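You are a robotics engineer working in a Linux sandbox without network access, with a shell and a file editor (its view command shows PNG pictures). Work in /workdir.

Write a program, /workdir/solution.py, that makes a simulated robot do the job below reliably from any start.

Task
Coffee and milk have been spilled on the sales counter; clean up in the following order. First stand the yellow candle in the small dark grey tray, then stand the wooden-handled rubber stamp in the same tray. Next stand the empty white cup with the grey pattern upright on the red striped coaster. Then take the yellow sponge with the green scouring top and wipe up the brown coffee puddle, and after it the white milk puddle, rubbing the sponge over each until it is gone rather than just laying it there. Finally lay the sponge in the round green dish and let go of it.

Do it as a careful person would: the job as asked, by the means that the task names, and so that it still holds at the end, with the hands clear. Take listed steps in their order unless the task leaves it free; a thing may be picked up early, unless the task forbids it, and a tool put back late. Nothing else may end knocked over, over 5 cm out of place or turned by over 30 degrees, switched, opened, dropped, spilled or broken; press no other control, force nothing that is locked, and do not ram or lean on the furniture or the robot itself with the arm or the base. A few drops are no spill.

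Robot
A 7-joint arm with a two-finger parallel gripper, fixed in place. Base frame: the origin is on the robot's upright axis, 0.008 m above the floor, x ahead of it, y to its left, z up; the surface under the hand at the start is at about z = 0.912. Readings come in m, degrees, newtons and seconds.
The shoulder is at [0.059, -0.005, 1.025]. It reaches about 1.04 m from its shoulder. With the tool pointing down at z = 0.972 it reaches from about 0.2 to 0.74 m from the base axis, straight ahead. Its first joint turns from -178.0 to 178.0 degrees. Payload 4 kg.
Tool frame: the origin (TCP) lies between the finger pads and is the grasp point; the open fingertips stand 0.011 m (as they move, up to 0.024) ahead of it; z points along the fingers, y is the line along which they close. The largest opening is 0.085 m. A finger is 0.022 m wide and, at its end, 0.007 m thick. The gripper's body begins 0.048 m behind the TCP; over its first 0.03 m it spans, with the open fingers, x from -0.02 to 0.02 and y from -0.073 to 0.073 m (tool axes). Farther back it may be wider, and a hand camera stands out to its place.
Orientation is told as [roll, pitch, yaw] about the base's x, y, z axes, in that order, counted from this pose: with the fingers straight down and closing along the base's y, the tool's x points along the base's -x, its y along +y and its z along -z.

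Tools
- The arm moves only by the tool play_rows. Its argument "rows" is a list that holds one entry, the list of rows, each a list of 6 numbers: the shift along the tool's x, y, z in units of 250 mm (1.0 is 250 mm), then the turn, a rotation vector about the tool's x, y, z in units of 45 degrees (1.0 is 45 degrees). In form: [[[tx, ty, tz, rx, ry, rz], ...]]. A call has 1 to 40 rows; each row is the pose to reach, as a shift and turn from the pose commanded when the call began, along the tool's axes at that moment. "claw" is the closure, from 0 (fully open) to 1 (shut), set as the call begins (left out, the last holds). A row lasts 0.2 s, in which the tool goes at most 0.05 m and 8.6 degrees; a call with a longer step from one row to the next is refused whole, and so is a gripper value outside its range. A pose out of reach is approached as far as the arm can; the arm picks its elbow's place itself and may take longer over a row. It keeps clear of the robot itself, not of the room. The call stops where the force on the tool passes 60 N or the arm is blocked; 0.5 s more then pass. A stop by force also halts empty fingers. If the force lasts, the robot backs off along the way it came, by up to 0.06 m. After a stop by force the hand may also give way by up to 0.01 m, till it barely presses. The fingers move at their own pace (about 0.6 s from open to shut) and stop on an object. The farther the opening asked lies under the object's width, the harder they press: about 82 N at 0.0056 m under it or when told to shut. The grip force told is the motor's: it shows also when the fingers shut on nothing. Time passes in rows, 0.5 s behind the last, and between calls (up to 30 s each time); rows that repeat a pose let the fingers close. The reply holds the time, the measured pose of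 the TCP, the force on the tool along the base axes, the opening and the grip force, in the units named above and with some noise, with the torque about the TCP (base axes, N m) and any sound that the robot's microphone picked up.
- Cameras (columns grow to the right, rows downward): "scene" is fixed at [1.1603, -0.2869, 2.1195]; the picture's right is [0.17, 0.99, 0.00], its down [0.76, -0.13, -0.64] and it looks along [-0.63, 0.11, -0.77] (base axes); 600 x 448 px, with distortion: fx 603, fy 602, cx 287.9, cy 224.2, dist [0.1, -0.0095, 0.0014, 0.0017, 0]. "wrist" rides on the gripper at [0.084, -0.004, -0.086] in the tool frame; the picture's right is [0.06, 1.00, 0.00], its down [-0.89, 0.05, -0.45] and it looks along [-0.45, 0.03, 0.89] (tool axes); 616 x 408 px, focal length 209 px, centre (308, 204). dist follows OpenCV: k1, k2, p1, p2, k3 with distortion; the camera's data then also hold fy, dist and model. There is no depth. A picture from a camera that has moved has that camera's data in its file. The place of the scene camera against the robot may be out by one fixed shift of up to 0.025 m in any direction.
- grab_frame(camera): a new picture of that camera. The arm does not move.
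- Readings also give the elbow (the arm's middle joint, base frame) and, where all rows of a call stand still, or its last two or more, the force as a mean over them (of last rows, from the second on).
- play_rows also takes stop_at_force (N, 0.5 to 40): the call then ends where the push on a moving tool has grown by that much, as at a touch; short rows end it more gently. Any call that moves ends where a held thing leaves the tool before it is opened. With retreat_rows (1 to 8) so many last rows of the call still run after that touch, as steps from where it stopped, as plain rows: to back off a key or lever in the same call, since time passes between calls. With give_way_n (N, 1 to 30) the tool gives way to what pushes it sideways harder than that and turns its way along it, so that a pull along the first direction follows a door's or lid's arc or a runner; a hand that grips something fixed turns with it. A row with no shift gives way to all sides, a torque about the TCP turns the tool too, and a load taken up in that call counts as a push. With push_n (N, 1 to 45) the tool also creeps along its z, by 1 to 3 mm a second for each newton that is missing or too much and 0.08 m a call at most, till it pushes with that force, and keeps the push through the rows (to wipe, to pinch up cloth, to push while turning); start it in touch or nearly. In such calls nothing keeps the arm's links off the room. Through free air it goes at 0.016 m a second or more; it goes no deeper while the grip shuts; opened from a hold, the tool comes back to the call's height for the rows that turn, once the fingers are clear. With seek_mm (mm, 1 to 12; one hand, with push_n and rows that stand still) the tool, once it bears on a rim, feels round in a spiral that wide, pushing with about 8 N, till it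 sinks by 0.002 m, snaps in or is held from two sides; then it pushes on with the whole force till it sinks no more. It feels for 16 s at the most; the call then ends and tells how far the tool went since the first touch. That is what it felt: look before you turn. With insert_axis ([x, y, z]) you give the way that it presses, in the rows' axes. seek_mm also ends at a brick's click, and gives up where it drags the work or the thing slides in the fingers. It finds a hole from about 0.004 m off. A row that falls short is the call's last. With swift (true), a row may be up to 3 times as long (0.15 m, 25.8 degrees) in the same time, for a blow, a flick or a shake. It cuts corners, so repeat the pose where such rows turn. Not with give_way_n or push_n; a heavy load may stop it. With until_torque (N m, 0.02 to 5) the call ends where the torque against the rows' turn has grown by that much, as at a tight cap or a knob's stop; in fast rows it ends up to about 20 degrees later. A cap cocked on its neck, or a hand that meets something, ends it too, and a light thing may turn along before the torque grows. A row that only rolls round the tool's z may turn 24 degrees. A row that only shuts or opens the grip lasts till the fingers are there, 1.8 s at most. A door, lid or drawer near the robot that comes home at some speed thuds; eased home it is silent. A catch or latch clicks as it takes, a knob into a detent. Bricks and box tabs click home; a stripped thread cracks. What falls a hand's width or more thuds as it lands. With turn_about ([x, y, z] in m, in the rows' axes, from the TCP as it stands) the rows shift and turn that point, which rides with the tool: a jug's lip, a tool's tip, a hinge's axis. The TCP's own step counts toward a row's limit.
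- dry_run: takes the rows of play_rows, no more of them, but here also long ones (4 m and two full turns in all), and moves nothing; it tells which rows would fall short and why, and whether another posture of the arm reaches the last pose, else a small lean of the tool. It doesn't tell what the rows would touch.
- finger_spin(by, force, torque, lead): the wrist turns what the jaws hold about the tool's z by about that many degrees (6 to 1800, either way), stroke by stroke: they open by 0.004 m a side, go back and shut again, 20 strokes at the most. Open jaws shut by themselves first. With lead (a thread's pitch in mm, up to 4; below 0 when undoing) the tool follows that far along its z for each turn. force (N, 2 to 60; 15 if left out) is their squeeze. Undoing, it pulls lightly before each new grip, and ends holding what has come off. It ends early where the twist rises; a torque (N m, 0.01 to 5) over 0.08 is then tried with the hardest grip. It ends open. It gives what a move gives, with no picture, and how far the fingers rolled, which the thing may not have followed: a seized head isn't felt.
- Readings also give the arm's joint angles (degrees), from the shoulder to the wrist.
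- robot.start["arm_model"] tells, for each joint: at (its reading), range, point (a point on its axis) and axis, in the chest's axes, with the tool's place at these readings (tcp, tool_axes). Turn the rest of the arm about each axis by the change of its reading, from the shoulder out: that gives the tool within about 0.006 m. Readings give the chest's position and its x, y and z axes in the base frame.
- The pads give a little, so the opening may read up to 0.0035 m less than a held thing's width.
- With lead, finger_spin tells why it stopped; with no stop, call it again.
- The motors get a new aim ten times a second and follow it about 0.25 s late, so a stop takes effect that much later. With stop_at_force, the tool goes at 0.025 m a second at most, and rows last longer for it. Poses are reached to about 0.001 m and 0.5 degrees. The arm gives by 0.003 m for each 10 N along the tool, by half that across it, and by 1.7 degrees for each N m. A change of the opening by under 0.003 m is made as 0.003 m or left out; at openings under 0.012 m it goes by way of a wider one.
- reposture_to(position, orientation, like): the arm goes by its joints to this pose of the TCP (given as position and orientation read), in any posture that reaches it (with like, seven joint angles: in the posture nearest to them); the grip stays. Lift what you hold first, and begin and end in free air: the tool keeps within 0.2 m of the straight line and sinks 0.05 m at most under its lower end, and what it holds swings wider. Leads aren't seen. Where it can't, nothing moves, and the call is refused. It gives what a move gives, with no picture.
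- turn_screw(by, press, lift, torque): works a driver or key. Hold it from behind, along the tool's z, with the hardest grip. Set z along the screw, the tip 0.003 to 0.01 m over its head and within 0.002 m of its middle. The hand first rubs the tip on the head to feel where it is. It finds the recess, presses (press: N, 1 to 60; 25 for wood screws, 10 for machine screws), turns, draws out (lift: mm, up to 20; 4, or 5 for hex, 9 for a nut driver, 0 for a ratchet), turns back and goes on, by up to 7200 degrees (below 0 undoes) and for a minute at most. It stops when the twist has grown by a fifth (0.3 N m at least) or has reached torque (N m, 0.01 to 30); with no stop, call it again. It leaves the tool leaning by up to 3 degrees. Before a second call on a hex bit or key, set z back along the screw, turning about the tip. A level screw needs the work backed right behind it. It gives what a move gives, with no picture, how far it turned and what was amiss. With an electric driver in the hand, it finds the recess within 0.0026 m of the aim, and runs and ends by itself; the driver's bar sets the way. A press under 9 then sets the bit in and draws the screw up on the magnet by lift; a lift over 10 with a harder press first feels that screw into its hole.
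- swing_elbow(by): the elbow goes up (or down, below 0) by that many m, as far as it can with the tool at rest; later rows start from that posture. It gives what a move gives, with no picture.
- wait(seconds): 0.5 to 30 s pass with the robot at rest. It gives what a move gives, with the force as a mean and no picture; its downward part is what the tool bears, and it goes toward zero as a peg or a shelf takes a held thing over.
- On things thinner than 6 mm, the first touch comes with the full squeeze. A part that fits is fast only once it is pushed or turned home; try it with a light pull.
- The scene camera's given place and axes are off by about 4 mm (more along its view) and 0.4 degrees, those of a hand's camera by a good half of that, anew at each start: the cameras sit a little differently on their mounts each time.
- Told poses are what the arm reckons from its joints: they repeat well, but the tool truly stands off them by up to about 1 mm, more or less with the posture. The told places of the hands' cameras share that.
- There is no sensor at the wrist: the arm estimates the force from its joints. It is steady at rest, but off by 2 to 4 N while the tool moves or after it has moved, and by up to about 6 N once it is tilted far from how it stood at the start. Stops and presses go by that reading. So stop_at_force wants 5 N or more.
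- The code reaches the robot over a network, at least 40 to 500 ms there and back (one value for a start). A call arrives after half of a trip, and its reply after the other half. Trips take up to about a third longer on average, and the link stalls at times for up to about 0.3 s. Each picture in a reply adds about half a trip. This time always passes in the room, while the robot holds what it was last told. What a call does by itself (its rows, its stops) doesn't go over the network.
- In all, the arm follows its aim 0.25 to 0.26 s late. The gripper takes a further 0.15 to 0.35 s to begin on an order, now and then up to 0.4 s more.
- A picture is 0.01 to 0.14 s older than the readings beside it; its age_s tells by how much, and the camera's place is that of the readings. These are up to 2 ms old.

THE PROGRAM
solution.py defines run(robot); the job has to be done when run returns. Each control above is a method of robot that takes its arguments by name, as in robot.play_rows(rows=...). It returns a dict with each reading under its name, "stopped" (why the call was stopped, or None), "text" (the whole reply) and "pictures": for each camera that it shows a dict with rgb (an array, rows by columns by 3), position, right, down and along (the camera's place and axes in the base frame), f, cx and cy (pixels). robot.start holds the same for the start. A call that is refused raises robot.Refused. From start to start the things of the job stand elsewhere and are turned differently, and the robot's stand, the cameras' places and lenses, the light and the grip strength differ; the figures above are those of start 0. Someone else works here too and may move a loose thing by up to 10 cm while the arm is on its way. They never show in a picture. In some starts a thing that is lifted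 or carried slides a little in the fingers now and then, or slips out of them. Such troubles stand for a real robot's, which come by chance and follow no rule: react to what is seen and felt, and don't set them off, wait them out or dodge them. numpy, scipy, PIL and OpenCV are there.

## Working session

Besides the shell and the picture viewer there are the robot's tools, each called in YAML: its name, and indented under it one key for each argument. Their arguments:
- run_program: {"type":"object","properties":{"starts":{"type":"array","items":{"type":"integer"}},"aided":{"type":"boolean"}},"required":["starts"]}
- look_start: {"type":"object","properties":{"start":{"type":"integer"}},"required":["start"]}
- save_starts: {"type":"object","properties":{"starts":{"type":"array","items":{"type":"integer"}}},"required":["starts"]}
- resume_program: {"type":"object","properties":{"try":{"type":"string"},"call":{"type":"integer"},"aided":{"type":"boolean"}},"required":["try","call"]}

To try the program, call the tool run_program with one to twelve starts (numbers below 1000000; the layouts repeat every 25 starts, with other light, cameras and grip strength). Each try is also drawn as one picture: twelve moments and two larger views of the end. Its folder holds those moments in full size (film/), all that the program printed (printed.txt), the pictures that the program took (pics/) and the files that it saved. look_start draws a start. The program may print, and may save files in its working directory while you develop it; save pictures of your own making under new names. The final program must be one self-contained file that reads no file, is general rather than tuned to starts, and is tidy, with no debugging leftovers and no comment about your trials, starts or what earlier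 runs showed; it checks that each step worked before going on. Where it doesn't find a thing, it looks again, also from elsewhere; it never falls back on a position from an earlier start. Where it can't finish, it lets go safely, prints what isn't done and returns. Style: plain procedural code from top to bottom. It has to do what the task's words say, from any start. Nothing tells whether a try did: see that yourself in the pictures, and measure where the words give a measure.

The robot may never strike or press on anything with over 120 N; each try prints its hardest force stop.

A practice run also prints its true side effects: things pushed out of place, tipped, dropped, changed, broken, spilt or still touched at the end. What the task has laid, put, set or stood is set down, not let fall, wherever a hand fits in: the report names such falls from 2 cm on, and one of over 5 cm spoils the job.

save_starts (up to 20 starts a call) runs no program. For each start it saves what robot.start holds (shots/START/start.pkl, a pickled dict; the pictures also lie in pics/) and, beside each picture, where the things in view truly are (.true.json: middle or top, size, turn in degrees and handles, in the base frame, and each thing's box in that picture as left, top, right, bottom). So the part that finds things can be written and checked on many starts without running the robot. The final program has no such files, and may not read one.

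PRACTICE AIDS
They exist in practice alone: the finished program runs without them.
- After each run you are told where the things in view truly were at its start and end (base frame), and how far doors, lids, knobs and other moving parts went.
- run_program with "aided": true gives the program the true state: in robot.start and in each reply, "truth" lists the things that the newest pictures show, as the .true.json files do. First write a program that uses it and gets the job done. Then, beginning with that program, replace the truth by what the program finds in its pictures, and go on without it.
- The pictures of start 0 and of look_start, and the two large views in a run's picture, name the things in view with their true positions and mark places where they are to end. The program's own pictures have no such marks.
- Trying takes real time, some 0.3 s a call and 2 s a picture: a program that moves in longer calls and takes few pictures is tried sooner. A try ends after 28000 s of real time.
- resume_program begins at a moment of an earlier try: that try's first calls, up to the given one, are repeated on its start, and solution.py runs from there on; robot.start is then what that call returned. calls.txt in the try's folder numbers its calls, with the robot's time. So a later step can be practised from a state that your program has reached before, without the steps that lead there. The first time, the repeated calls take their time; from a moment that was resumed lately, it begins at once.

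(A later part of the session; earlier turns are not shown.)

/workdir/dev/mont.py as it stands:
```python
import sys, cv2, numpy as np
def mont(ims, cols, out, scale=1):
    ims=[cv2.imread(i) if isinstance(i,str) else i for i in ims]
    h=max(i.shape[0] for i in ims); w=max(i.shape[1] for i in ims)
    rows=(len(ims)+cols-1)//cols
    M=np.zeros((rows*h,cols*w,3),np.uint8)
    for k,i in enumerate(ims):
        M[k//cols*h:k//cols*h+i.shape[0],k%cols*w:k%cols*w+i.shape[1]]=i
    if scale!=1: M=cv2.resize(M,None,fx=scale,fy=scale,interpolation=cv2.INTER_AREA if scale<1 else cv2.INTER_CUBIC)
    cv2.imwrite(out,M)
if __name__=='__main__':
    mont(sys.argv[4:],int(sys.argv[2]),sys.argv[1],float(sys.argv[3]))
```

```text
truly, parts that move: cash register zero key slides from 0 (shut) to 6 (open) mm: -0 at the start, -0 to -0 on the way, -0 at the end; cash register one key slides from 0 (shut) to 6 (open) mm: -0 at the start, -0 to -0 on the way, -0 at the end; cash register two key slides from 0 (shut) to 6 (open) mm: -0 at the start, -0 to -0 on the way, -0 at the end; cash register three key slides from 0 (shut) to 6 (open) mm: -0 at the start, -0 to -0 on the way, -0 at the end; cash register four key slides from 0 (shut) to 6 (open) mm: -0 at the start, -0 to -0 on the way, -0 at the end; cash register five key slides from 0 (shut) to 6 (open) mm: -0 at the start, -0 to -0 on the way, -0 at the end; cash register open key slides from 0 (shut) to 6 (open) mm: -0 at the start, -0 to -0 on the way, -0 at the end; cash register six key slides from 0 (shut) to 6 (open) mm: -0 at the start, -0 to -0 on the way, -0 at the end
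Done: look the counter over.
Done: stand the candle in the tray.
Done: stand the stamp in the tray.
Done: stand the cup on the coaster.
Done: find the coffee.
Done: find the milk.
Done: wipe up the coffee.
Done: wipe up the milk.
Done: lay the sponge in the dish.
Done: check the cup again.
Done: check the candle again.
Done: check the stamp again.

start 913: the program ran to its end; ended at 442 s after 198 calls; force stops 0; side effects: none; picture: runs/028_start913/film.png
truly, at the start (base frame, m): beeswax candle middle [0.374, -0.258, 0.955], turned -58.0 degrees; jewellery tray middle [0.492, -0.495, 0.919], turned -96.0 degrees; rubber stamp middle [0.378, -0.418, 0.949], turned 120.0 degrees; white dye cup middle [0.584, 0.172, 0.948], turned 159.0 degrees; felted coaster middle [0.509, 0.483, 0.913], turned 180.0 degrees; sponge middle [0.429, 0.11, 0.926]; glazed dish middle [0.476, 0.306, 0.925], turned 173.0 degrees; cash register cash key middle [0.608, -0.161, 1.034], slid to -0.0 (shut 0.0, open 0.006); cash register open key middle [0.615, -0.097, 1.034], slid to -0.0 (shut 0.0, open 0.006); cash register card key middle [0.658, -0.166, 1.034], slid to -0.0 (shut 0.0, open 0.006); cash register void key middle [0.665, -0.102, 1.034], slid to -0.0 (shut 0.0, open 0.006); cash register zero key middle [0.613, 0.014, 1.034], slid to -0.0 (shut 0.0, open 0.006); cash register three key middle [0.646, -0.029, 1.034], slid to -0.0 (shut 0.0, open 0.006); cash register two key middle [0.651, 0.01, 1.034], slid to -0.0 (shut 0.0, open 0.006)
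truly, at the end (base frame, m): beeswax candle middle [0.477, -0.543, 0.961], turned -56.0 degrees; jewellery tray middle [0.492, -0.495, 0.919], turned -96.0 degrees; rubber stamp middle [0.502, -0.446, 0.955], turned 128.0 degrees; white dye cup middle [0.511, 0.479, 0.954], turned -79.0 degrees; felted coaster middle [0.509, 0.483, 0.913], turned 180.0 degrees; sponge middle [0.478, 0.301, 0.93]; glazed dish middle [0.476, 0.306, 0.925], turned 173.0 degrees; cash register cash key middle [0.608, -0.161, 1.034], slid to -0.0 (shut 0.0, open 0.006); cash register open key middle [0.615, -0.097, 1.034], slid to -0.0 (shut 0.0, open 0.006); cash register card key middle [0.658, -0.166, 1.034], slid to -0.0 (shut 0.0, open 0.006); cash register void key middle [0.665, -0.102, 1.034], slid to -0.0 (shut 0.0, open 0.006); cash register zero key middle [0.613, 0.014, 1.034], slid to -0.0 (shut 0.0, open 0.006); cash register three key middle [0.646, -0.029, 1.034], slid to -0.0 (shut 0.0, open 0.006)
truly, parts that move: cash register cash key slides from 0 (shut) to 6 (open) mm: -0 at the start, -0 to -0 on the way, -0 at the end; cash register open key slides from 0 (shut) to 6 (open) mm: -0 at the start, -0 to -0 on the way, -0 at the end; cash register card key slides from 0 (shut) to 6 (open) mm: -0 at the start, -0 to -0 on the way, -0 at the end; cash register void key slides from 0 (shut) to 6 (open) mm: -0 at the start, -0 to -0 on the way, -0 at the end; cash register zero key slides from 0 (shut) to 6 (open) mm: -0 at the start, -0 to -0 on the way, -0 at the end; cash register three key slides from 0 (shut) to 6 (open) mm: -0 at the start, -0 to -0 on the way, -0 at the end; cash register two key slides from 0 (shut) to 6 (open) mm: -0 at the start, -0 to -0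 on the way, -0 at the end; cash register add key slides from 0 (shut) to 6 (open) mm: -0 at the start, -0 to -0 on the way, -0 at the end
Done: look the counter over.
Done: stand the candle in the tray.
Done: stand the stamp in the tray.
Done: stand the cup on the coaster.
Done: find the coffee.
Done: find the milk.
Done: wipe up the coffee.
Done: wipe up the milk.
Done: lay the sponge in the dish.
Done: check the cup again.
Done: check the candle again.
Done: check the stamp again.

start 1017: the program ran to its end; ended at 410 s after 194 calls; force stops 0; side effects: none; picture: runs/028_start1017/film.png
truly, at the start (base frame, m): beeswax candle middle [0.619, -0.235, 0.972], turned 111.0 degrees; jewellery tray middle [0.719, -0.213, 0.934], turned -70.0 degrees; rubber stamp middle [0.637, -0.064, 0.966], turned -35.0 degrees; white dye cup middle [0.342, 0.364, 0.964], turned -121.0 degrees; felted coaster middle [0.046, 0.449, 0.93], turned -127.0 degrees; sponge middle [0.25, 0.197, 0.943]; glazed dish middle [0.174, 0.351, 0.942], turned -139.0 degrees; cash register cash key middle [0.584, 0.113, 1.05], slid to -0.0 (shut 0.0, open 0.006); cash register open key middle [0.543, 0.163, 1.05], slid to -0.0 (shut 0.0, open 0.006); cash register zero key middle [0.461, 0.238, 1.05], slid to -0.0 (shut 0.0, open 0.006); cash register three key middle [0.516, 0.232, 1.05], slid to -0.0 (shut 0.0, open 0.006); cash register card key middle [0.623, 0.145, 1.05], slid to -0.0 (shut 0.0, open 0.006); cash register void key middle [0.581, 0.195, 1.05], slid to -0.0 (shut 0.0, open 0.006); cash register two key middle [0.491, 0.263, 1.05], slid to -0.0 (shut 0.0, open 0.006); cash register six key middle [0.545, 0.256, 1.05], slid to -0.0 (shut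 0.0, open 0.006); cash register one key middle [0.465, 0.293, 1.05], slid to -0.0 (shut 0.0, open 0.006)
truly, at the end (base frame, m): beeswax candle middle [0.728, -0.254, 0.976], turned 86.0 degrees; jewellery tray middle [0.719, -0.213, 0.934], turned -70.0 degrees; rubber stamp middle [0.7, -0.181, 0.97], turned -45.0 degrees; white dye cup middle [0.047, 0.449, 0.97], turned -126.0 degrees; felted coaster middle [0.046, 0.449, 0.93], turned -127.0 degrees; sponge middle [0.177, 0.348, 0.947]; glazed dish middle [0.174, 0.351, 0.942], turned -139.0 degrees; cash register cash key middle [0.584, 0.113, 1.05], slid to -0.0 (shut 0.0, open 0.006); cash register open key middle [0.543, 0.163, 1.05], slid to -0.0 (shut 0.0, open 0.006); cash register card key middle [0.623, 0.145, 1.05], slid to -0.0 (shut 0.0, open 0.006); cash register zero key middle [0.461, 0.238, 1.05], slid to -0.0 (shut 0.0, open 0.006); cash register void key middle [0.581, 0.195, 1.05], slid to -0.0 (shut 0.0, open 0.006); cash register three key middle [0.516, 0.232, 1.05], slid to -0.0 (shut 0.0, open 0.006); cash register two key middle [0.491, 0.263, 1.05], slid to -0.0 (shut 0.0, open 0.006); cash register six key middle [0.545, 0.256, 1.05], slid to -0.0 (shut 0.0, open 0.006); cash register add key middle [0.619, 0.227, 1.05], slid to -0.0 (shut 0.0, open 0.006)
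truly, parts that move: cash register cash key slides from 0 (shut) to 6 (open) mm: -0 at the start, -0 to -0 on the way, -0 at the end; cash register open key slides from 0 (shut) to 6 (open) mm: -0 at the start, -0 to -0 on the way, -0 at the end; cash register zero key slides from 0 (shut) to 6 (open) mm: -0 at the start, -0 to -0 on the way, -0 at the end; cash register three key slides from 0 (shut) to 6 (open) mm: -0 at the start, -0 to -0 on the way, -0 at the end; cash register card key slides from 0 (shut) to 6 (open) mm: -0 at the start, -0 to -0 on the way, -0 at the end; cash register void key slides from 0 (shut) to 6 (open) mm: -0 at the start, -0 to -0 on the way, -0 at the end; cash register two key slides from 0 (shut) to 6 (open) mm: -0 at the start, -0 to -0 on the way, -0 at the end; cash register six key slides from 0 (shut) to 6 (open) mm: -0 at the start, -0 to -0 on the way, -0 at the end
Done: look the counter over.
Done: stand the candle in the tray.
Done: stand the stamp in the tray.
Done: stand the cup on the coaster.
Done: find the coffee.
Done: find the milk.
Done: wipe up the coffee.
Done: wipe up the milk.
Done: lay the sponge in the dish.
Done: check the cup again.
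Done: check the candle again.
Done: check the stamp again.

start 1119: the program ran to its end; ended at 402 s after 184 calls; force stops 0; side effects: none; picture: runs/028_start1119/film.png
truly, at the start (base frame, m): beeswax candle middle [0.394, -0.257, 0.975], turned -60.0 degrees; jewellery tray middle [0.477, -0.428, 0.937], turned 155.0 degrees; rubber stamp middle [0.611, -0.24, 0.969], turned 132.0 degrees; white dye cup middle [0.573, 0.26, 0.967], turned -172.0 degrees; felted coaster middle [0.373, 0.526, 0.933], turned -119.0 degrees; sponge middle [0.403, 0.119, 0.946]; glazed dish middle [0.406, 0.291, 0.945], turned -58.0 degrees; cash register zero key middle [0.565, 0.081, 1.053], slid to -0.0 (shut 0.0, open 0.006); cash register open key middle [0.588, -0.028, 1.053], slid to -0.0 (shut 0.0, open 0.006); cash register three key middle [0.606, 0.044, 1.053], slid to -0.0 (shut 0.0, open 0.006); cash register two key middle [0.603, 0.084, 1.053], slid to -0.0 (shut 0.0, open 0.006); cash register one key middle [0.6, 0.124, 1.053], slid to -0.0 (shut 0.0, open 0.006); cash register cash key middle [0.594, -0.093, 1.053], slid to -0.0 (shut 0.0, open 0.006); cash register six key middle [0.644, 0.047, 1.053], slid to -0.0 (shut 0.0, open 0.006); cash register five key middle [0.641, 0.087, 1.053], slid to -0.0 (shut 0.0, open 0.006); cash register void key middle [0.638, -0.024, 1.053], slid to -0.0 (shut 0.0, open 0.006)
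truly, at the end (base frame, m): beeswax candle middle [0.431, -0.412, 0.98], turned -69.0 degrees; jewellery tray middle [0.477, -0.428, 0.937], turned 155.0 degrees; rubber stamp middle [0.509, -0.447, 0.974], turned 131.0 degrees; white dye cup middle [0.378, 0.525, 0.973], turned -174.0 degrees; felted coaster middle [0.373, 0.526, 0.933], turned -119.0 degrees; sponge middle [0.409, 0.285, 0.95]; glazed dish middle [0.406, 0.291, 0.945], turned -58.0 degrees; cash register cash key middle [0.594, -0.093, 1.053], slid to -0.0 (shut 0.0, open 0.006); cash register open key middle [0.588, -0.028, 1.053], slid to -0.0 (shut 0.0, open 0.006); cash register card key middle [0.643, -0.089, 1.053], slid to -0.0 (shut 0.0, open 0.006); cash register void key middle [0.638, -0.024, 1.053], slid to -0.0 (shut 0.0, open 0.006); cash register zero key middle [0.565, 0.081, 1.053], slid to -0.0 (shut 0.0, open 0.006); cash register three key middle [0.606, 0.044, 1.053], slid to -0.0 (shut 0.0, open 0.006)
truly, parts that move: cash register zero key slides from 0 (shut) to 6 (open) mm: -0 at the start, -0 to -0 on the way, -0 at the end; cash register open key slides from 0 (shut) to 6 (open) mm: -0 at the start, -0 to -0 on the way, -0 at the end; cash register three key slides from 0 (shut) to 6 (open) mm: -0 at the start, -0 to -0 on the way, -0 at the end; cash register two key slides from 0 (shut) to 6 (open) mm: -0 at the start, -0 to -0 on the way, -0 at the end; cash register one key slides from 0 (shut) to 6 (open) mm: -0 at the start, -0 to -0 on the way, -0 at the end; cash register cash key slides from 0 (shut) to 6 (open) mm: -0 at the start, -0 to -0 on the way, -0 at the end; cash register six key slides from 0 (shut) to 6 (open) mm: -0 at the start, -0 to -0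 on the way, -0 at the end; cash register five key slides from 0 (shut) to 6 (open) mm: -0 at the start, -0 to -0 on the way, -0 at the end
Done: look the counter over.
Done: stand the candle in the tray.
Done: stand the stamp in the tray.
Done: stand the cup on the coaster.
Done: find the coffee.
Done: find the milk.
Done: wipe up the coffee.
Done: wipe up the milk.
Done: lay the sponge in the dish.
Done: check the cup again.
Done: check the candle again.
Done: check the stamp again.

start 1220: the program ran to its end; ended at 487 s after 187 calls; force stops 0; side effects: none; picture: runs/028_start1220/film.png
truly, at the start (base frame, m): beeswax candle middle [0.317, -0.407, 0.969], turned -79.0 degrees; jewellery tray middle [0.41, -0.469, 0.931], turned -111.0 degrees; rubber stamp middle [0.574, -0.264, 0.963], turned 92.0 degrees; white dye cup middle [0.534, 0.216, 0.961], turned -178.0 degrees; felted coaster middle [0.404, 0.507, 0.927], turned 160.0 degrees; sponge middle [0.342, 0.127, 0.94]; glazed dish middle [0.419, 0.346, 0.939], turned 160.0 degrees; cash register open key middle [0.55, -0.061, 1.047], slid to -0.0 (shut 0.0, open 0.006); cash register cash key middle [0.544, -0.126, 1.047], slid to -0.0 (shut 0.0, open 0.006); cash register void key middle [0.6, -0.066, 1.047], slid to -0.0 (shut 0.0, open 0.006); cash register card key middle [0.594, -0.13, 1.047], slid to -0.0 (shut 0.0, open 0.006); cash register three key middle [0.58, 0.006, 1.047], slid to -0.0 (shut 0.0, open 0.006); cash register zero key middle [0.545, 0.05, 1.047], slid to -0.0 (shut 0.0, open 0.006); cash register two key middle [0.583, 0.046, 1.047], slid to -0.0 (shut 0.0, open 0.006); cash register six key middle [0.618, 0.003, 1.047], slid to -0.0 (shut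 0.0, open 0.006); cash register add key middle [0.65, -0.07, 1.047], slid to -0.0 (shut 0.0, open 0.006)
truly, at the end (base frame, m): beeswax candle middle [0.394, -0.51, 0.973], turned -87.0 degrees; jewellery tray middle [0.41, -0.469, 0.931], turned -111.0 degrees; rubber stamp middle [0.422, -0.434, 0.967], turned 109.0 degrees; white dye cup middle [0.402, 0.507, 0.967], turned -166.0 degrees; felted coaster middle [0.404, 0.507, 0.927], turned 160.0 degrees; sponge middle [0.418, 0.347, 0.944]; glazed dish middle [0.419, 0.346, 0.939], turned 160.0 degrees; cash register cash key middle [0.544, -0.126, 1.047], slid to -0.0 (shut 0.0, open 0.006); cash register open key middle [0.55, -0.061, 1.047], slid to -0.0 (shut 0.0, open 0.006); cash register card key middle [0.594, -0.13, 1.047], slid to -0.0 (shut 0.0, open 0.006); cash register void key middle [0.6, -0.066, 1.047], slid to -0.0 (shut 0.0, open 0.006); cash register three key middle [0.58, 0.006, 1.047], slid to -0.0 (shut 0.0, open 0.006); price scanner middle [0.596, -0.447, 0.974], turned -95.0 degrees
truly, parts that move: cash register open key slides from 0 (shut) to 6 (open) mm: -0 at the start, -0 to -0 on the way, -0 at the end; cash register cash key slides from 0 (shut) to 6 (open) mm: -0 at the start, -0 to -0 on the way, -0 at the end; cash register void key slides from 0 (shut) to 6 (open) mm: -0 at the start, -0 to -0 on the way, -0 at the end; cash register card key slides from 0 (shut) to 6 (open) mm: -0 at the start, -0 to -0 on the way, -0 at the end; cash register three key slides from 0 (shut) to 6 (open) mm: -0 at the start, -0 to -0 on the way, -0 at the end; cash register zero key slides from 0 (shut) to 6 (open) mm: -0 at the start, -0 to -0 on the way, -0 at the end; cash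 register two key slides from 0 (shut) to 6 (open) mm: -0 at the start, -0 to -0 on the way, -0 at the end; cash register six key slides from 0 (shut) to 6 (open) mm: -0 at the start, -0 to -0 on the way, -0 at the end
Done: look the counter over.
Done: stand the candle in the tray.
Done: stand the stamp in the tray.
Done: stand the cup on the coaster.
Done: find the coffee.
Done: find the milk.
Done: wipe up the coffee.
Done: wipe up the milk.
Done: lay the sponge in the dish.
Done: check the cup again.
Done: check the candle again.
Done: check the stamp again.

start 1322: the program ran to its end; ended at 450 s after 200 calls; force stops 0; side effects: none; picture: runs/028_start1322/film.png
truly, at the start (base frame, m): beeswax candle middle [0.188, -0.405, 0.959], turned 163.0 degrees; jewellery tray middle [0.045, -0.583, 0.922], turned 141.0 degrees; rubber stamp middle [0.266, -0.515, 0.953], turned -171.0 degrees; white dye cup middle [0.615, -0.122, 0.952], turned 144.0 degrees; felted coaster middle [0.685, 0.188, 0.917], turned 141.0 degrees; sponge middle [0.426, -0.074, 0.93]; glazed dish middle [0.611, 0.042, 0.929], turned 121.0 degrees; cash register cash key middle [0.43, -0.411, 1.038], slid to -0.0 (shut 0.0, open 0.006); cash register open key middle [0.472, -0.362, 1.038], slid to -0.0 (shut 0.0, open 0.006); cash register card key middle [0.467, -0.444, 1.038], slid to -0.0 (shut 0.0, open 0.006); cash register void key middle [0.51, -0.395, 1.038], slid to -0.0 (shut 0.0, open 0.006); cash register three key middle [0.536, -0.325, 1.038], slid to -0.0 (shut 0.0, open 0.006); cash register zero key middle [0.534, -0.27, 1.038], slid to -0.0 (shut 0.0, open 0.006); cash drawer middle [0.53, -0.36, 0.95], slid to 0.0 (shut 0.0, open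 0.2); cash register add key middle [0.548, -0.428, 1.038], slid to -0.0 (shut 0.0, open 0.006); cash register two key middle [0.562, -0.295, 1.038], slid to -0.0 (shut 0.0, open 0.006)
truly, at the end (base frame, m): beeswax candle middle [0.002, -0.545, 0.964], turned 137.0 degrees; jewellery tray middle [0.045, -0.583, 0.922], turned 141.0 degrees; rubber stamp middle [0.08, -0.612, 0.958], turned -160.0 degrees; white dye cup middle [0.683, 0.187, 0.958], turned -91.0 degrees; felted coaster middle [0.685, 0.188, 0.917], turned 141.0 degrees; sponge middle [0.612, 0.041, 0.934]; glazed dish middle [0.611, 0.042, 0.929], turned 121.0 degrees; cash register cash key middle [0.43, -0.411, 1.038], slid to -0.0 (shut 0.0, open 0.006); cash register open key middle [0.472, -0.362, 1.038], slid to -0.0 (shut 0.0, open 0.006); cash register card key middle [0.467, -0.444, 1.038], slid to -0.0 (shut 0.0, open 0.006)
truly, parts that move: cash register cash key slides from 0 (shut) to 6 (open) mm: -0 at the start, -0 to -0 on the way, -0 at the end; cash register open key slides from 0 (shut) to 6 (open) mm: -0 at the start, -0 to -0 on the way, -0 at the end; cash register card key slides from 0 (shut) to 6 (open) mm: -0 at the start, -0 to -0 on the way, -0 at the end; cash register void key slides from 0 (shut) to 6 (open) mm: -0 at the start, -0 to -0 on the way, -0 at the end; cash register three key slides from 0 (shut) to 6 (open) mm: -0 at the start, -0 to -0 on the way, -0 at the end; cash register zero key slides from 0 (shut) to 6 (open) mm: -0 at the start, -0 to -0 on the way, -0 at the end; cash drawer slides from 0 (shut) to 200 (open) mm: 0 at the start, 0 to 0 on the way, 0 at the end; cash register add key slides from 0 (shut) to 6 (open) mm: -0 at the start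, -0 to -0 on the way, -0 at the end
Done: look the counter over.
Done: stand the candle in the tray.
Done: stand the stamp in the tray.
Done: stand the cup on the coaster.
Done: find the coffee.
Done: find the milk.
Done: wipe up the coffee.
Done: wipe up the milk.
Done: lay the sponge in the dish.
Done: check the cup again.
Done: check the candle again.
Done: check the stamp again.
```

```bash
cd /workdir; ls runs/028_start200 runs/028_start200/film; ls runs/028_start200/pics | tail -8; cat runs/028_start200/pics/$(ls runs/028_start200/pics | grep json | tail -1); tail -32 runs/028_start200/calls.txt | cut -c1-150; cat dev/ends.py
```

```text
runs/028_start200:
calls.txt
film
film.png
pics
printed.txt
solution.py

runs/028_start200/film:
00_0s.png
01_28s.png
02_70s.png
03_102s.png
04_124s.png
05_156s.png
06_198s.png
07_253s.png
08_299s.png
09_372s.png
10_439s.png
11_534s.png
235_wrist.json
235_wrist.png
237_wrist.json
237_wrist.png
240_wrist.json
240_wrist.png
242_wrist.json
242_wrist.png
{"position": [0.068, -0.5225, 1.2443], "right": [-0.9925, -0.1073, 0.0586], "down": [-0.1082, 0.9941, -0.0125], "along": [-0.0569, -0.0187, -0.9982], "f": 215.5, "cx": 308.0, "cy": 204.0, "age_s": 0.104}174 458.7 s play_rows
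175 460.4 s play_rows
176 466.1 s play_rows
177 466.4 s grab_frame
178 469.8 s play_rows
179 470.2 s grab_frame
180 474.4 s play_rows
181 474.8 s grab_frame
182 476.4 s play_rows
183 482.6 s play_rows
184 485.0 s play_rows
185 487.1 s play_rows
186 489.8 s play_rows
187 491.9 s play_rows
188 494.4 s play_rows
189 494.9 s grab_frame
190 497.1 s play_rows
191 497.5 s grab_frame
192 500.2 s play_rows
193 500.6 s grab_frame
194 502.5 s play_rows
195 502.9 s grab_frame
196 510.3 s play_rows
197 514.1 s reposture_to
198 514.5 s grab_frame
199 516.4 s play_rows
200 516.7 s grab_frame
201 519.8 s play_rows
202 520.2 s grab_frame
203 529.6 s play_rows
204 530.0 s grab_frame
205 533.8 s play_rows
import sys,glob,cv2
sys.path.insert(0,'/workdir/dev')
from mont import mont
ims=[]
for d in sorted(glob.glob(f'/workdir/runs/{sys.argv[1]}_*')):
    im=cv2.imread(sorted(glob.glob(d+'/film/*'))[-1]); print(im.shape)
    cv2.putText(im,d.split('/')[-1],(4,20),0,.6,(0,255,0),2); ims.append(im)
mont(ims,int(sys.argv[2]),'/workdir/dev/a.png',float(sys.argv[3]))
```

```bash
cd /workdir; cat > dev/wiped2.py <<'EOF'
# first and last scene moment, side by side
import sys,glob,cv2,numpy as np
sys.path.insert(0,'/workdir/dev')
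from mont import mont
ims=[]
for d in sorted(glob.glob(f'/workdir/runs/{sys.argv[1]}_*')):
    F=sorted(glob.glob(d+'/film/*'))
    for f,t in ((F[0],'start'),(F[-1],'end')):
        im=cv2.imread(f)[:,50:590].copy(); cv2.putText(im,d.split('start')[-1]+' '+t,(4,22),0,.8,(0,255,0),2); ims.append(im)
mont(ims,6,'/workdir/dev/a.png',0.6)
# wrist: last picture in which the sponge is carried before the dish (well after the wiping)
import json
ims=[]
for d in sorted(glob.glob(f'/workdir/runs/{sys.argv[1]}_*')):
    C=[l.split() for l in open(d+'/calls.txt') if l[0].isdigit()]
    P=sorted(glob.glob(d+'/pics/*wrist.png')); P=[p for p in P if not p.endswith('/000_wrist.png')]
    g=[i for i,c in enumerate(C) if c[3]=='grab_frame']; assert len(g)==len(P),(len(g),len(P))
    ks=[k for k in range(1,len(g)) if g[k]-g[k-1]>10]
    for k in ks[-2:]:
        im=cv2.imread(P[k])[:330].copy(); cv2.putText(im,d.split('start')[-1]+f' {len(ks)}',(4,22),0,.8,(0,255,0),2); ims.append(im)
mont(ims,4,'/workdir/dev/b.png',0.78)
EOF
python3 dev/wiped2.py 028
```

```text
(no output)
```

View /workdir/dev/a.png

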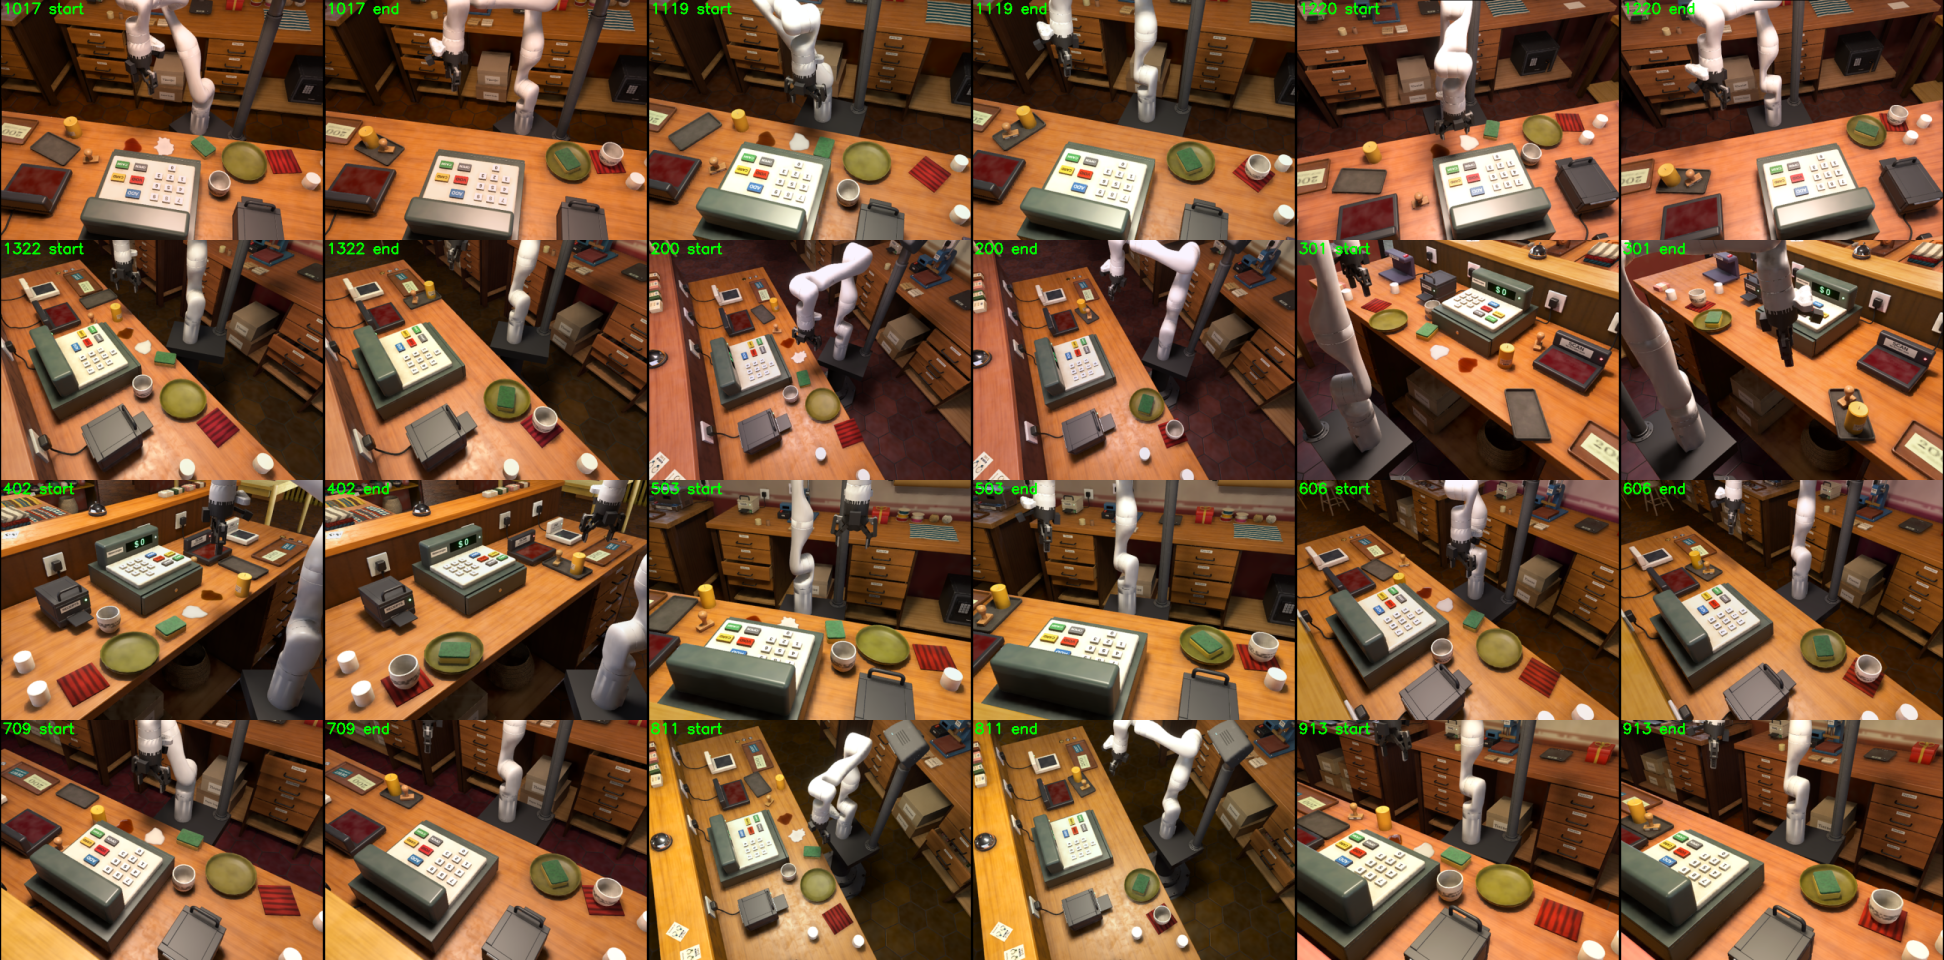

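View /workdir/dev/b.png

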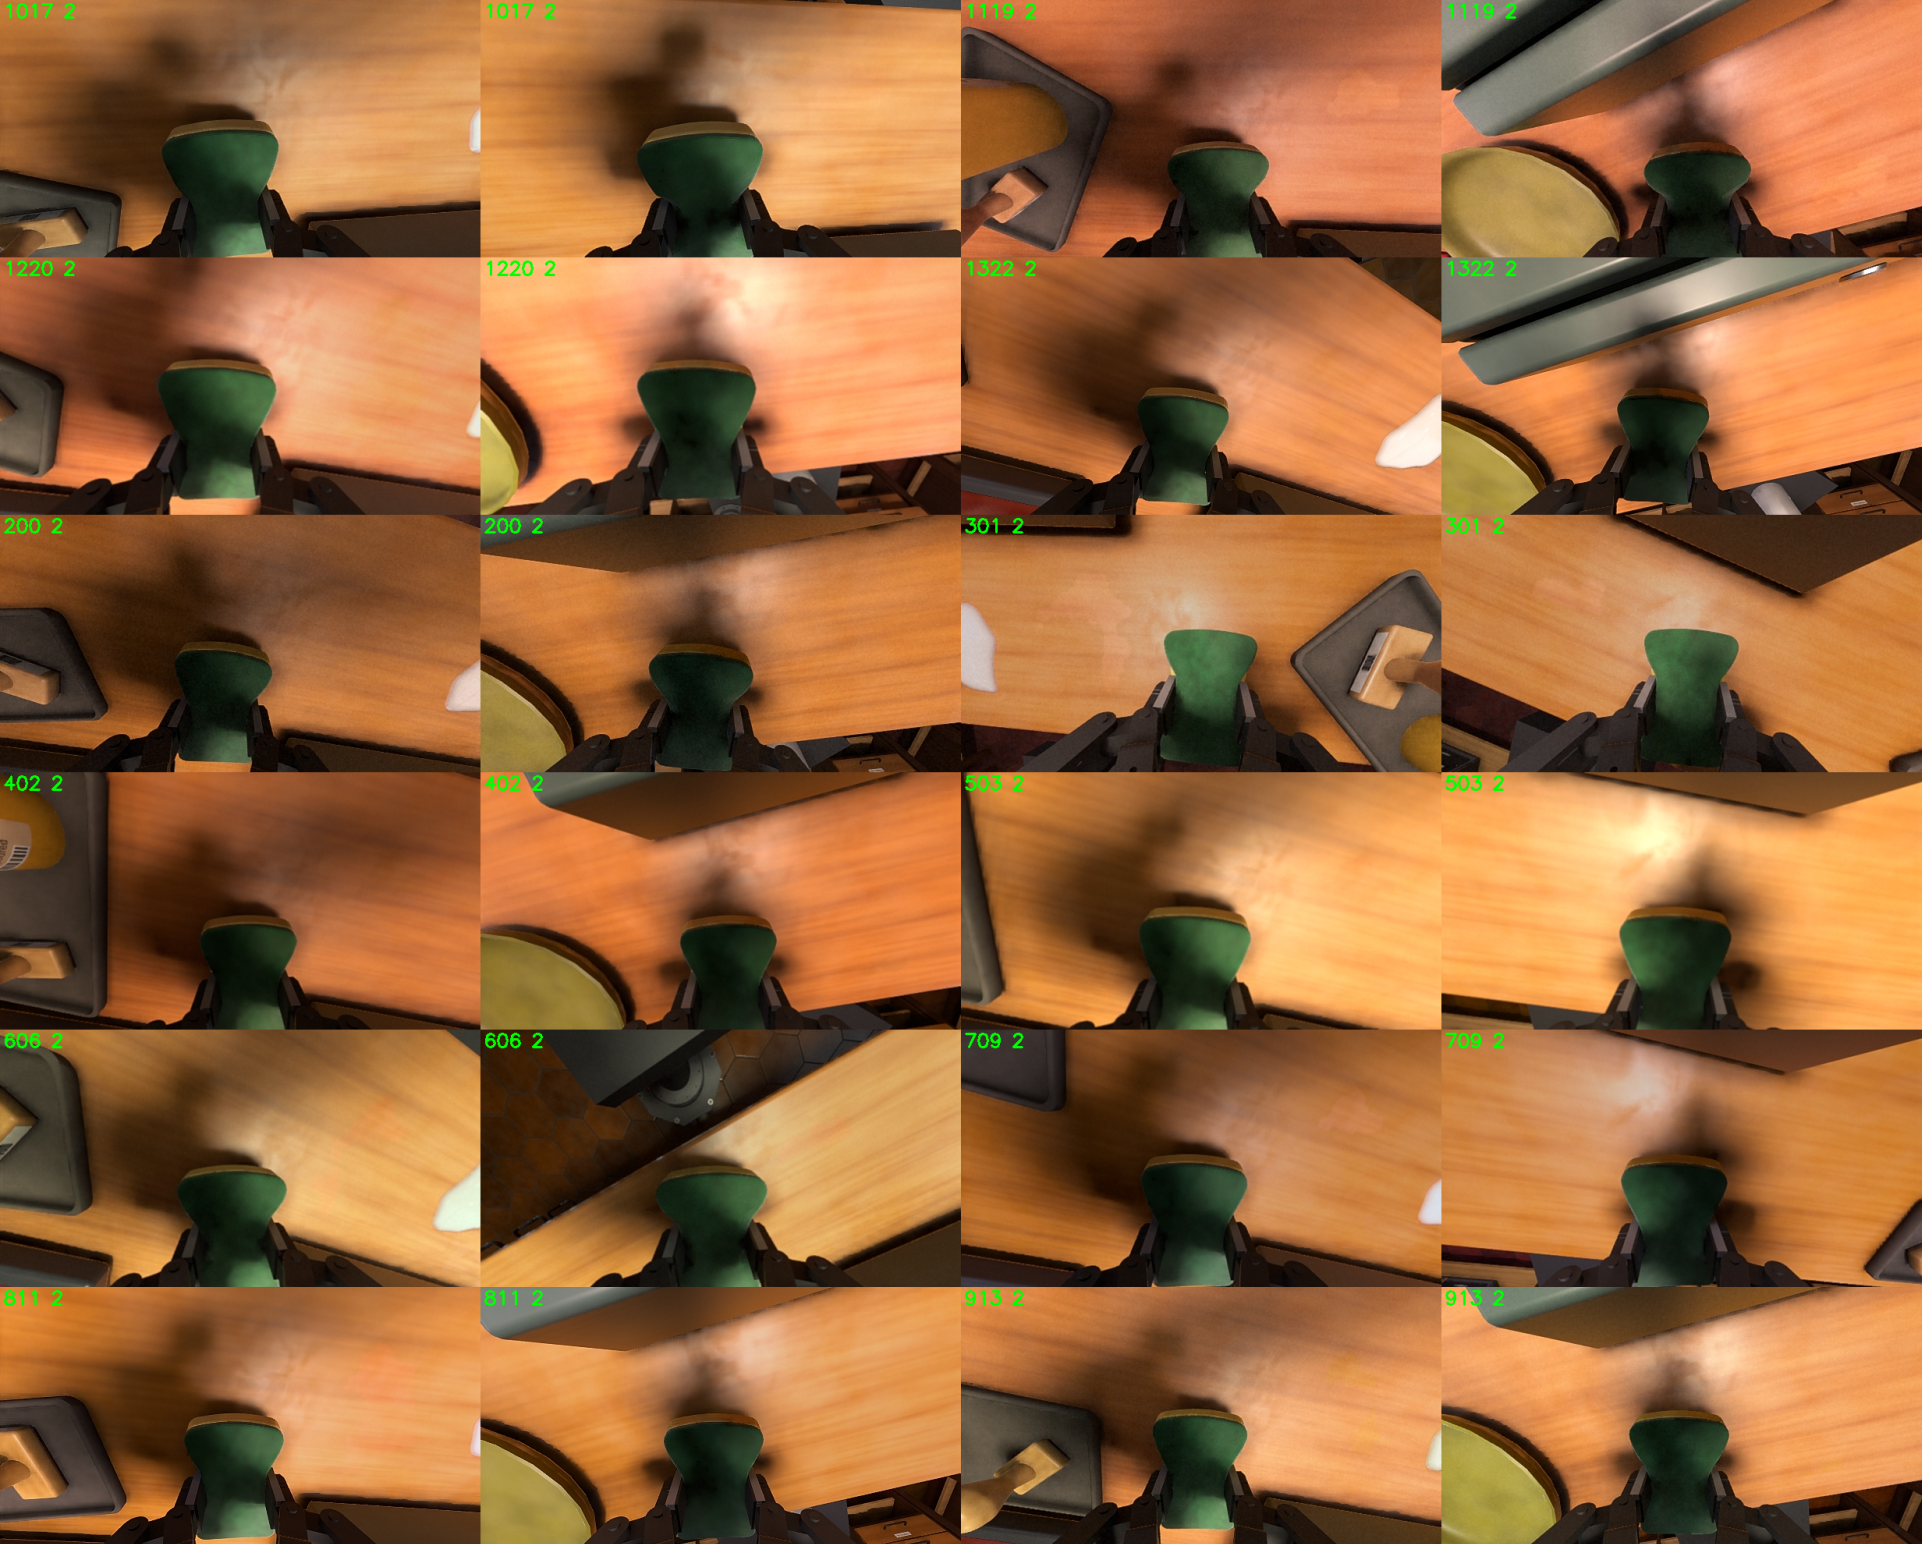

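run_program:
  starts: [2004,2105,2207,2308,2410,2512,2614,2715,2816,2918,3023,3124]

```text
start 2004: the program ran to its end; ended at 453 s after 198 calls; force stops 0; side effects: none; picture: runs/029_start2004/film.png
truly, at the start (base frame, m): beeswax candle middle [0.385, -0.238, 0.972], turned 2.0 degrees; jewellery tray middle [0.458, -0.363, 0.936], turned -12.0 degrees; rubber stamp middle [0.604, -0.203, 0.966], turned -149.0 degrees; white dye cup middle [0.579, 0.276, 0.965], turned -174.0 degrees; felted coaster middle [0.439, 0.559, 0.93], turned -168.0 degrees; sponge middle [0.416, 0.182, 0.943]; glazed dish middle [0.436, 0.396, 0.942], turned 175.0 degrees; cash register cash key middle [0.6, -0.063, 1.05], slid to -0.0 (shut 0.0, open 0.006); cash register card key middle [0.65, -0.065, 1.05], slid to -0.0 (shut 0.0, open 0.006); cash register open key middle [0.603, 0.002, 1.05], slid to -0.0 (shut 0.0, open 0.006); cash register void key middle [0.653, 0.0, 1.05], slid to -0.0 (shut 0.0, open 0.006); cash register three key middle [0.63, 0.071, 1.05], slid to -0.0 (shut 0.0, open 0.006); cash register add key middle [0.703, -0.003, 1.05], slid to -0.0 (shut 0.0, open 0.006); price scanner middle [0.664, -0.381, 0.977], turned -93.0 degrees; cash register zero key middle [0.594, 0.112, 1.05], slid to -0.0 (shut 0.0, open 0.006); cash register six key middle [0.668, 0.069, 1.05], slid to -0.0 (shut 0.0, open 0.006)
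truly, at the end (base frame, m): beeswax candle middle [0.407, -0.355, 0.977], turned -7.0 degrees; jewellery tray middle [0.458, -0.363, 0.936], turned -12.0 degrees; rubber stamp middle [0.507, -0.375, 0.971], turned -87.0 degrees; white dye cup middle [0.438, 0.556, 0.971], turned 153.0 degrees; felted coaster middle [0.439, 0.559, 0.93], turned -168.0 degrees; sponge middle [0.436, 0.392, 0.947]; glazed dish middle [0.436, 0.396, 0.942], turned 175.0 degrees; cash register cash key middle [0.6, -0.063, 1.05], slid to -0.0 (shut 0.0, open 0.006); cash register open key middle [0.603, 0.002, 1.05], slid to -0.0 (shut 0.0, open 0.006); cash register card key middle [0.65, -0.065, 1.05], slid to -0.0 (shut 0.0, open 0.006); cash register void key middle [0.653, 0.0, 1.05], slid to -0.0 (shut 0.0, open 0.006)
truly, parts that move: cash register cash key slides from 0 (shut) to 6 (open) mm: -0 at the start, -0 to -0 on the way, -0 at the end; cash register card key slides from 0 (shut) to 6 (open) mm: -0 at the start, -0 to -0 on the way, -0 at the end; cash register open key slides from 0 (shut) to 6 (open) mm: -0 at the start, -0 to -0 on the way, -0 at the end; cash register void key slides from 0 (shut) to 6 (open) mm: -0 at the start, -0 to -0 on the way, -0 at the end; cash register three key slides from 0 (shut) to 6 (open) mm: -0 at the start, -0 to -0 on the way, -0 at the end; cash register add key slides from 0 (shut) to 6 (open) mm: -0 at the start, -0 to -0 on the way, -0 at the end; cash register zero key slides from 0 (shut) to 6 (open) mm: -0 at the start, -0 to -0 on the way, -0 at the end; cash register six key slides from 0 (shut) to 6 (open) mm: -0 at the start, -0 to -0 on the way, -0 at the end
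Done: look the counter over.
Done: stand the candle in the tray.
Done: stand the stamp in the tray.
Done: stand the cup on the coaster.
Done: find the coffee.
Done: find the milk.
Done: wipe up the coffee.
Done: wipe up the milk.
Done: lay the sponge in the dish.
Done: check the cup again.
Done: check the candle again.
Done: check the stamp again.

start 2105: the program ran to its end; ended at 536 s after 200 calls; force stops 0; side effects: none; picture: runs/029_start2105/film.png
truly, at the start (base frame, m): beeswax candle middle [0.604, -0.247, 0.962], turned -114.0 degrees; jewellery tray middle [0.583, -0.465, 0.925], turned 86.0 degrees; rubber stamp middle [0.717, -0.268, 0.956], turned 178.0 degrees; white dye cup middle [0.703, 0.234, 0.955], turned 99.0 degrees; felted coaster middle [0.484, 0.486, 0.92], turned -179.0 degrees; sponge middle [0.551, 0.098, 0.934]; glazed dish middle [0.513, 0.328, 0.932], turned 168.0 degrees
truly, at the end (base frame, m): beeswax candle middle [0.579, -0.508, 0.967], turned -174.0 degrees; jewellery tray middle [0.583, -0.465, 0.925], turned 86.0 degrees; rubber stamp middle [0.585, -0.428, 0.961], turned 172.0 degrees; white dye cup middle [0.487, 0.486, 0.961], turned 85.0 degrees; felted coaster middle [0.484, 0.486, 0.92], turned -179.0 degrees; sponge middle [0.518, 0.331, 0.938]; glazed dish middle [0.513, 0.328, 0.932], turned 168.0 degrees; cash register cash key middle [0.718, -0.116, 1.041], slid to -0.0 (shut 0.0, open 0.006)
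truly, parts that move: cash register zero key slides from 0 (shut) to 6 (open) mm: -0 at the start, -0 to -0 on the way, -0 at the end; cash register one key slides from 0 (shut) to 6 (open) mm: -0 at the start, -0 to -0 on the way, -0 at the end; cash register two key slides from 0 (shut) to 6 (open) mm: -0 at the start, -0 to -0 on the way, -0 at the end; cash register three key slides from 0 (shut) to 6 (open) mm: -0 at the start, -0 to -0 on the way, -0 at the end; cash register four key slides from 0 (shut) to 6 (open) mm: -0 at the start, -0 to -0 on the way, -0 at the end; cash register open key slides from 0 (shut) to 6 (open) mm: -0 at the start, -0 to -0 on the way, -0 at the end; cash register five key slides from 0 (shut) to 6 (open) mm: -0 at the start, -0 to -0 on the way, -0 at the end; cash register six key slides from 0 (shut) to 6 (open) mm: -0 at the start, -0 to -0 on the way, -0 at the end
Done: look the counter over.
Done: stand the candle in the tray.
Done: stand the stamp in the tray.
Done: stand the cup on the coaster.
Done: find the coffee.
Done: find the milk.
Done: wipe up the coffee.
Done: wipe up the milk.
Done: lay the sponge in the dish.
Done: check the cup again.
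Done: check the candle again.
Done: check the stamp again.

start 2207: the program ran to its end; ended at 424 s after 190 calls; force stops 0; side effects: none; picture: runs/029_start2207/film.png
truly, at the start (base frame, m): beeswax candle middle [0.199, -0.389, 0.965], turned 89.0 degrees; jewellery tray middle [0.164, -0.631, 0.928], turned -142.0 degrees; rubber stamp middle [0.16, -0.462, 0.959], turned 165.0 degrees; white dye cup middle [0.648, -0.137, 0.958], turned 129.0 degrees; felted coaster middle [0.69, 0.224, 0.923], turned 37.0 degrees; sponge middle [0.461, -0.13, 0.937]; glazed dish middle [0.623, 0.031, 0.935], turned 139.0 degrees; cash register zero key middle [0.568, -0.283, 1.044], slid to -0.0 (shut 0.0, open 0.006); cash register one key middle [0.623, -0.277, 1.044], slid to -0.0 (shut 0.0, open 0.006); cash register two key middle [0.597, -0.307, 1.044], slid to -0.0 (shut 0.0, open 0.006); cash register three key middle [0.572, -0.338, 1.044], slid to -0.0 (shut 0.0, open 0.006); cash register four key middle [0.652, -0.301, 1.044], slid to -0.0 (shut 0.0, open 0.006); cash register five key middle [0.626, -0.332, 1.044], slid to -0.0 (shut 0.0, open 0.006); cash register open key middle [0.508, -0.376, 1.044], slid to -0.0 (shut 0.0, open 0.006); cash register six key middle [0.601, -0.362, 1.044], slid to -0.0 (shut 0.0, open 0.006); cash register seven key middle [0.681, -0.325, 1.044], slid to -0.0 (shut 0.0, open 0.006)
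truly, at the end (base frame, m): beeswax candle middle [0.129, -0.656, 0.97], turned 95.0 degrees; jewellery tray middle [0.164, -0.631, 0.928], turned -142.0 degrees; rubber stamp middle [0.193, -0.605, 0.964], turned 121.0 degrees; white dye cup middle [0.686, 0.225, 0.964], turned 101.0 degrees; felted coaster middle [0.69, 0.224, 0.923], turned 37.0 degrees; sponge middle [0.625, 0.031, 0.941]; glazed dish middle [0.623, 0.031, 0.935], turned 139.0 degrees; cash register cash key middle [0.466, -0.426, 1.044], slid to -0.0 (shut 0.0, open 0.006); cash register open key middle [0.508, -0.376, 1.044], slid to -0.0 (shut 0.0, open 0.006); cash register card key middle [0.505, -0.458, 1.044], slid to -0.0 (shut 0.0, open 0.006)
truly, parts that move: cash register zero key slides from 0 (shut) to 6 (open) mm: -0 at the start, -0 to -0 on the way, -0 at the end; cash register one key slides from 0 (shut) to 6 (open) mm: -0 at the start, -0 to -0 on the way, -0 at the end; cash register two key slides from 0 (shut) to 6 (open) mm: -0 at the start, -0 to -0 on the way, -0 at the end; cash register three key slides from 0 (shut) to 6 (open) mm: -0 at the start, -0 to -0 on the way, -0 at the end; cash register four key slides from 0 (shut) to 6 (open) mm: -0 at the start, -0 to -0 on the way, -0 at the end; cash register five key slides from 0 (shut) to 6 (open) mm: -0 at the start, -0 to -0 on the way, -0 at the end; cash register open key slides from 0 (shut) to 6 (open) mm: -0 at the start, -0 to -0 on the way, -0 at the end; cash register six key slides from 0 (shut) to 6 (open) mm: -0 at the start, -0 to -0 on the way, -0 at the end
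Done: look the counter over.
Done: stand the candle in the tray.
Done: stand the stamp in the tray.
Done: stand the cup on the coaster.
Done: find the coffee.
Done: find the milk.
Done: wipe up the coffee.
Done: wipe up the milk.
Done: lay the sponge in the dish.
Done: check the cup again.
Done: check the candle again.
Done: check the stamp again.

start 2308: the program ran to its end; ended at 456 s after 200 calls; force stops 0; side effects: none; picture: runs/029_start2308/film.png
truly, at the start (base frame, m): beeswax candle middle [0.439, -0.263, 0.959], turned -97.0 degrees; jewellery tray middle [0.404, -0.444, 0.922], turned 86.0 degrees; rubber stamp middle [0.574, -0.302, 0.953], turned 41.0 degrees; white dye cup middle [0.593, 0.174, 0.952], turned 163.0 degrees; felted coaster middle [0.501, 0.47, 0.917], turned -110.0 degrees; sponge middle [0.42, 0.1, 0.93]; glazed dish middle [0.495, 0.29, 0.929], turned 164.0 degrees; cash register zero key middle [0.621, 0.006, 1.037], slid to -0.0 (shut 0.0, open 0.006); cash register open key middle [0.622, -0.105, 1.037], slid to -0.0 (shut 0.0, open 0.006); cash register three key middle [0.654, -0.038, 1.037], slid to -0.0 (shut 0.0, open 0.006); cash register two key middle [0.659, 0.002, 1.037], slid to -0.0 (shut 0.0, open 0.006); cash register one key middle [0.663, 0.042, 1.037], slid to -0.0 (shut 0.0, open 0.006); cash register cash key middle [0.615, -0.169, 1.037], slid to -0.0 (shut 0.0, open 0.006); cash register void key middle [0.672, -0.11, 1.037], slid to -0.0 (shut 0.0, open 0.006); cash register six key middle [0.692, -0.042, 1.037], slid to -0.0 (shut 0.0, open 0.006); cash register five key middle [0.696, -0.002, 1.037], slid to -0.0 (shut 0.0, open 0.006)
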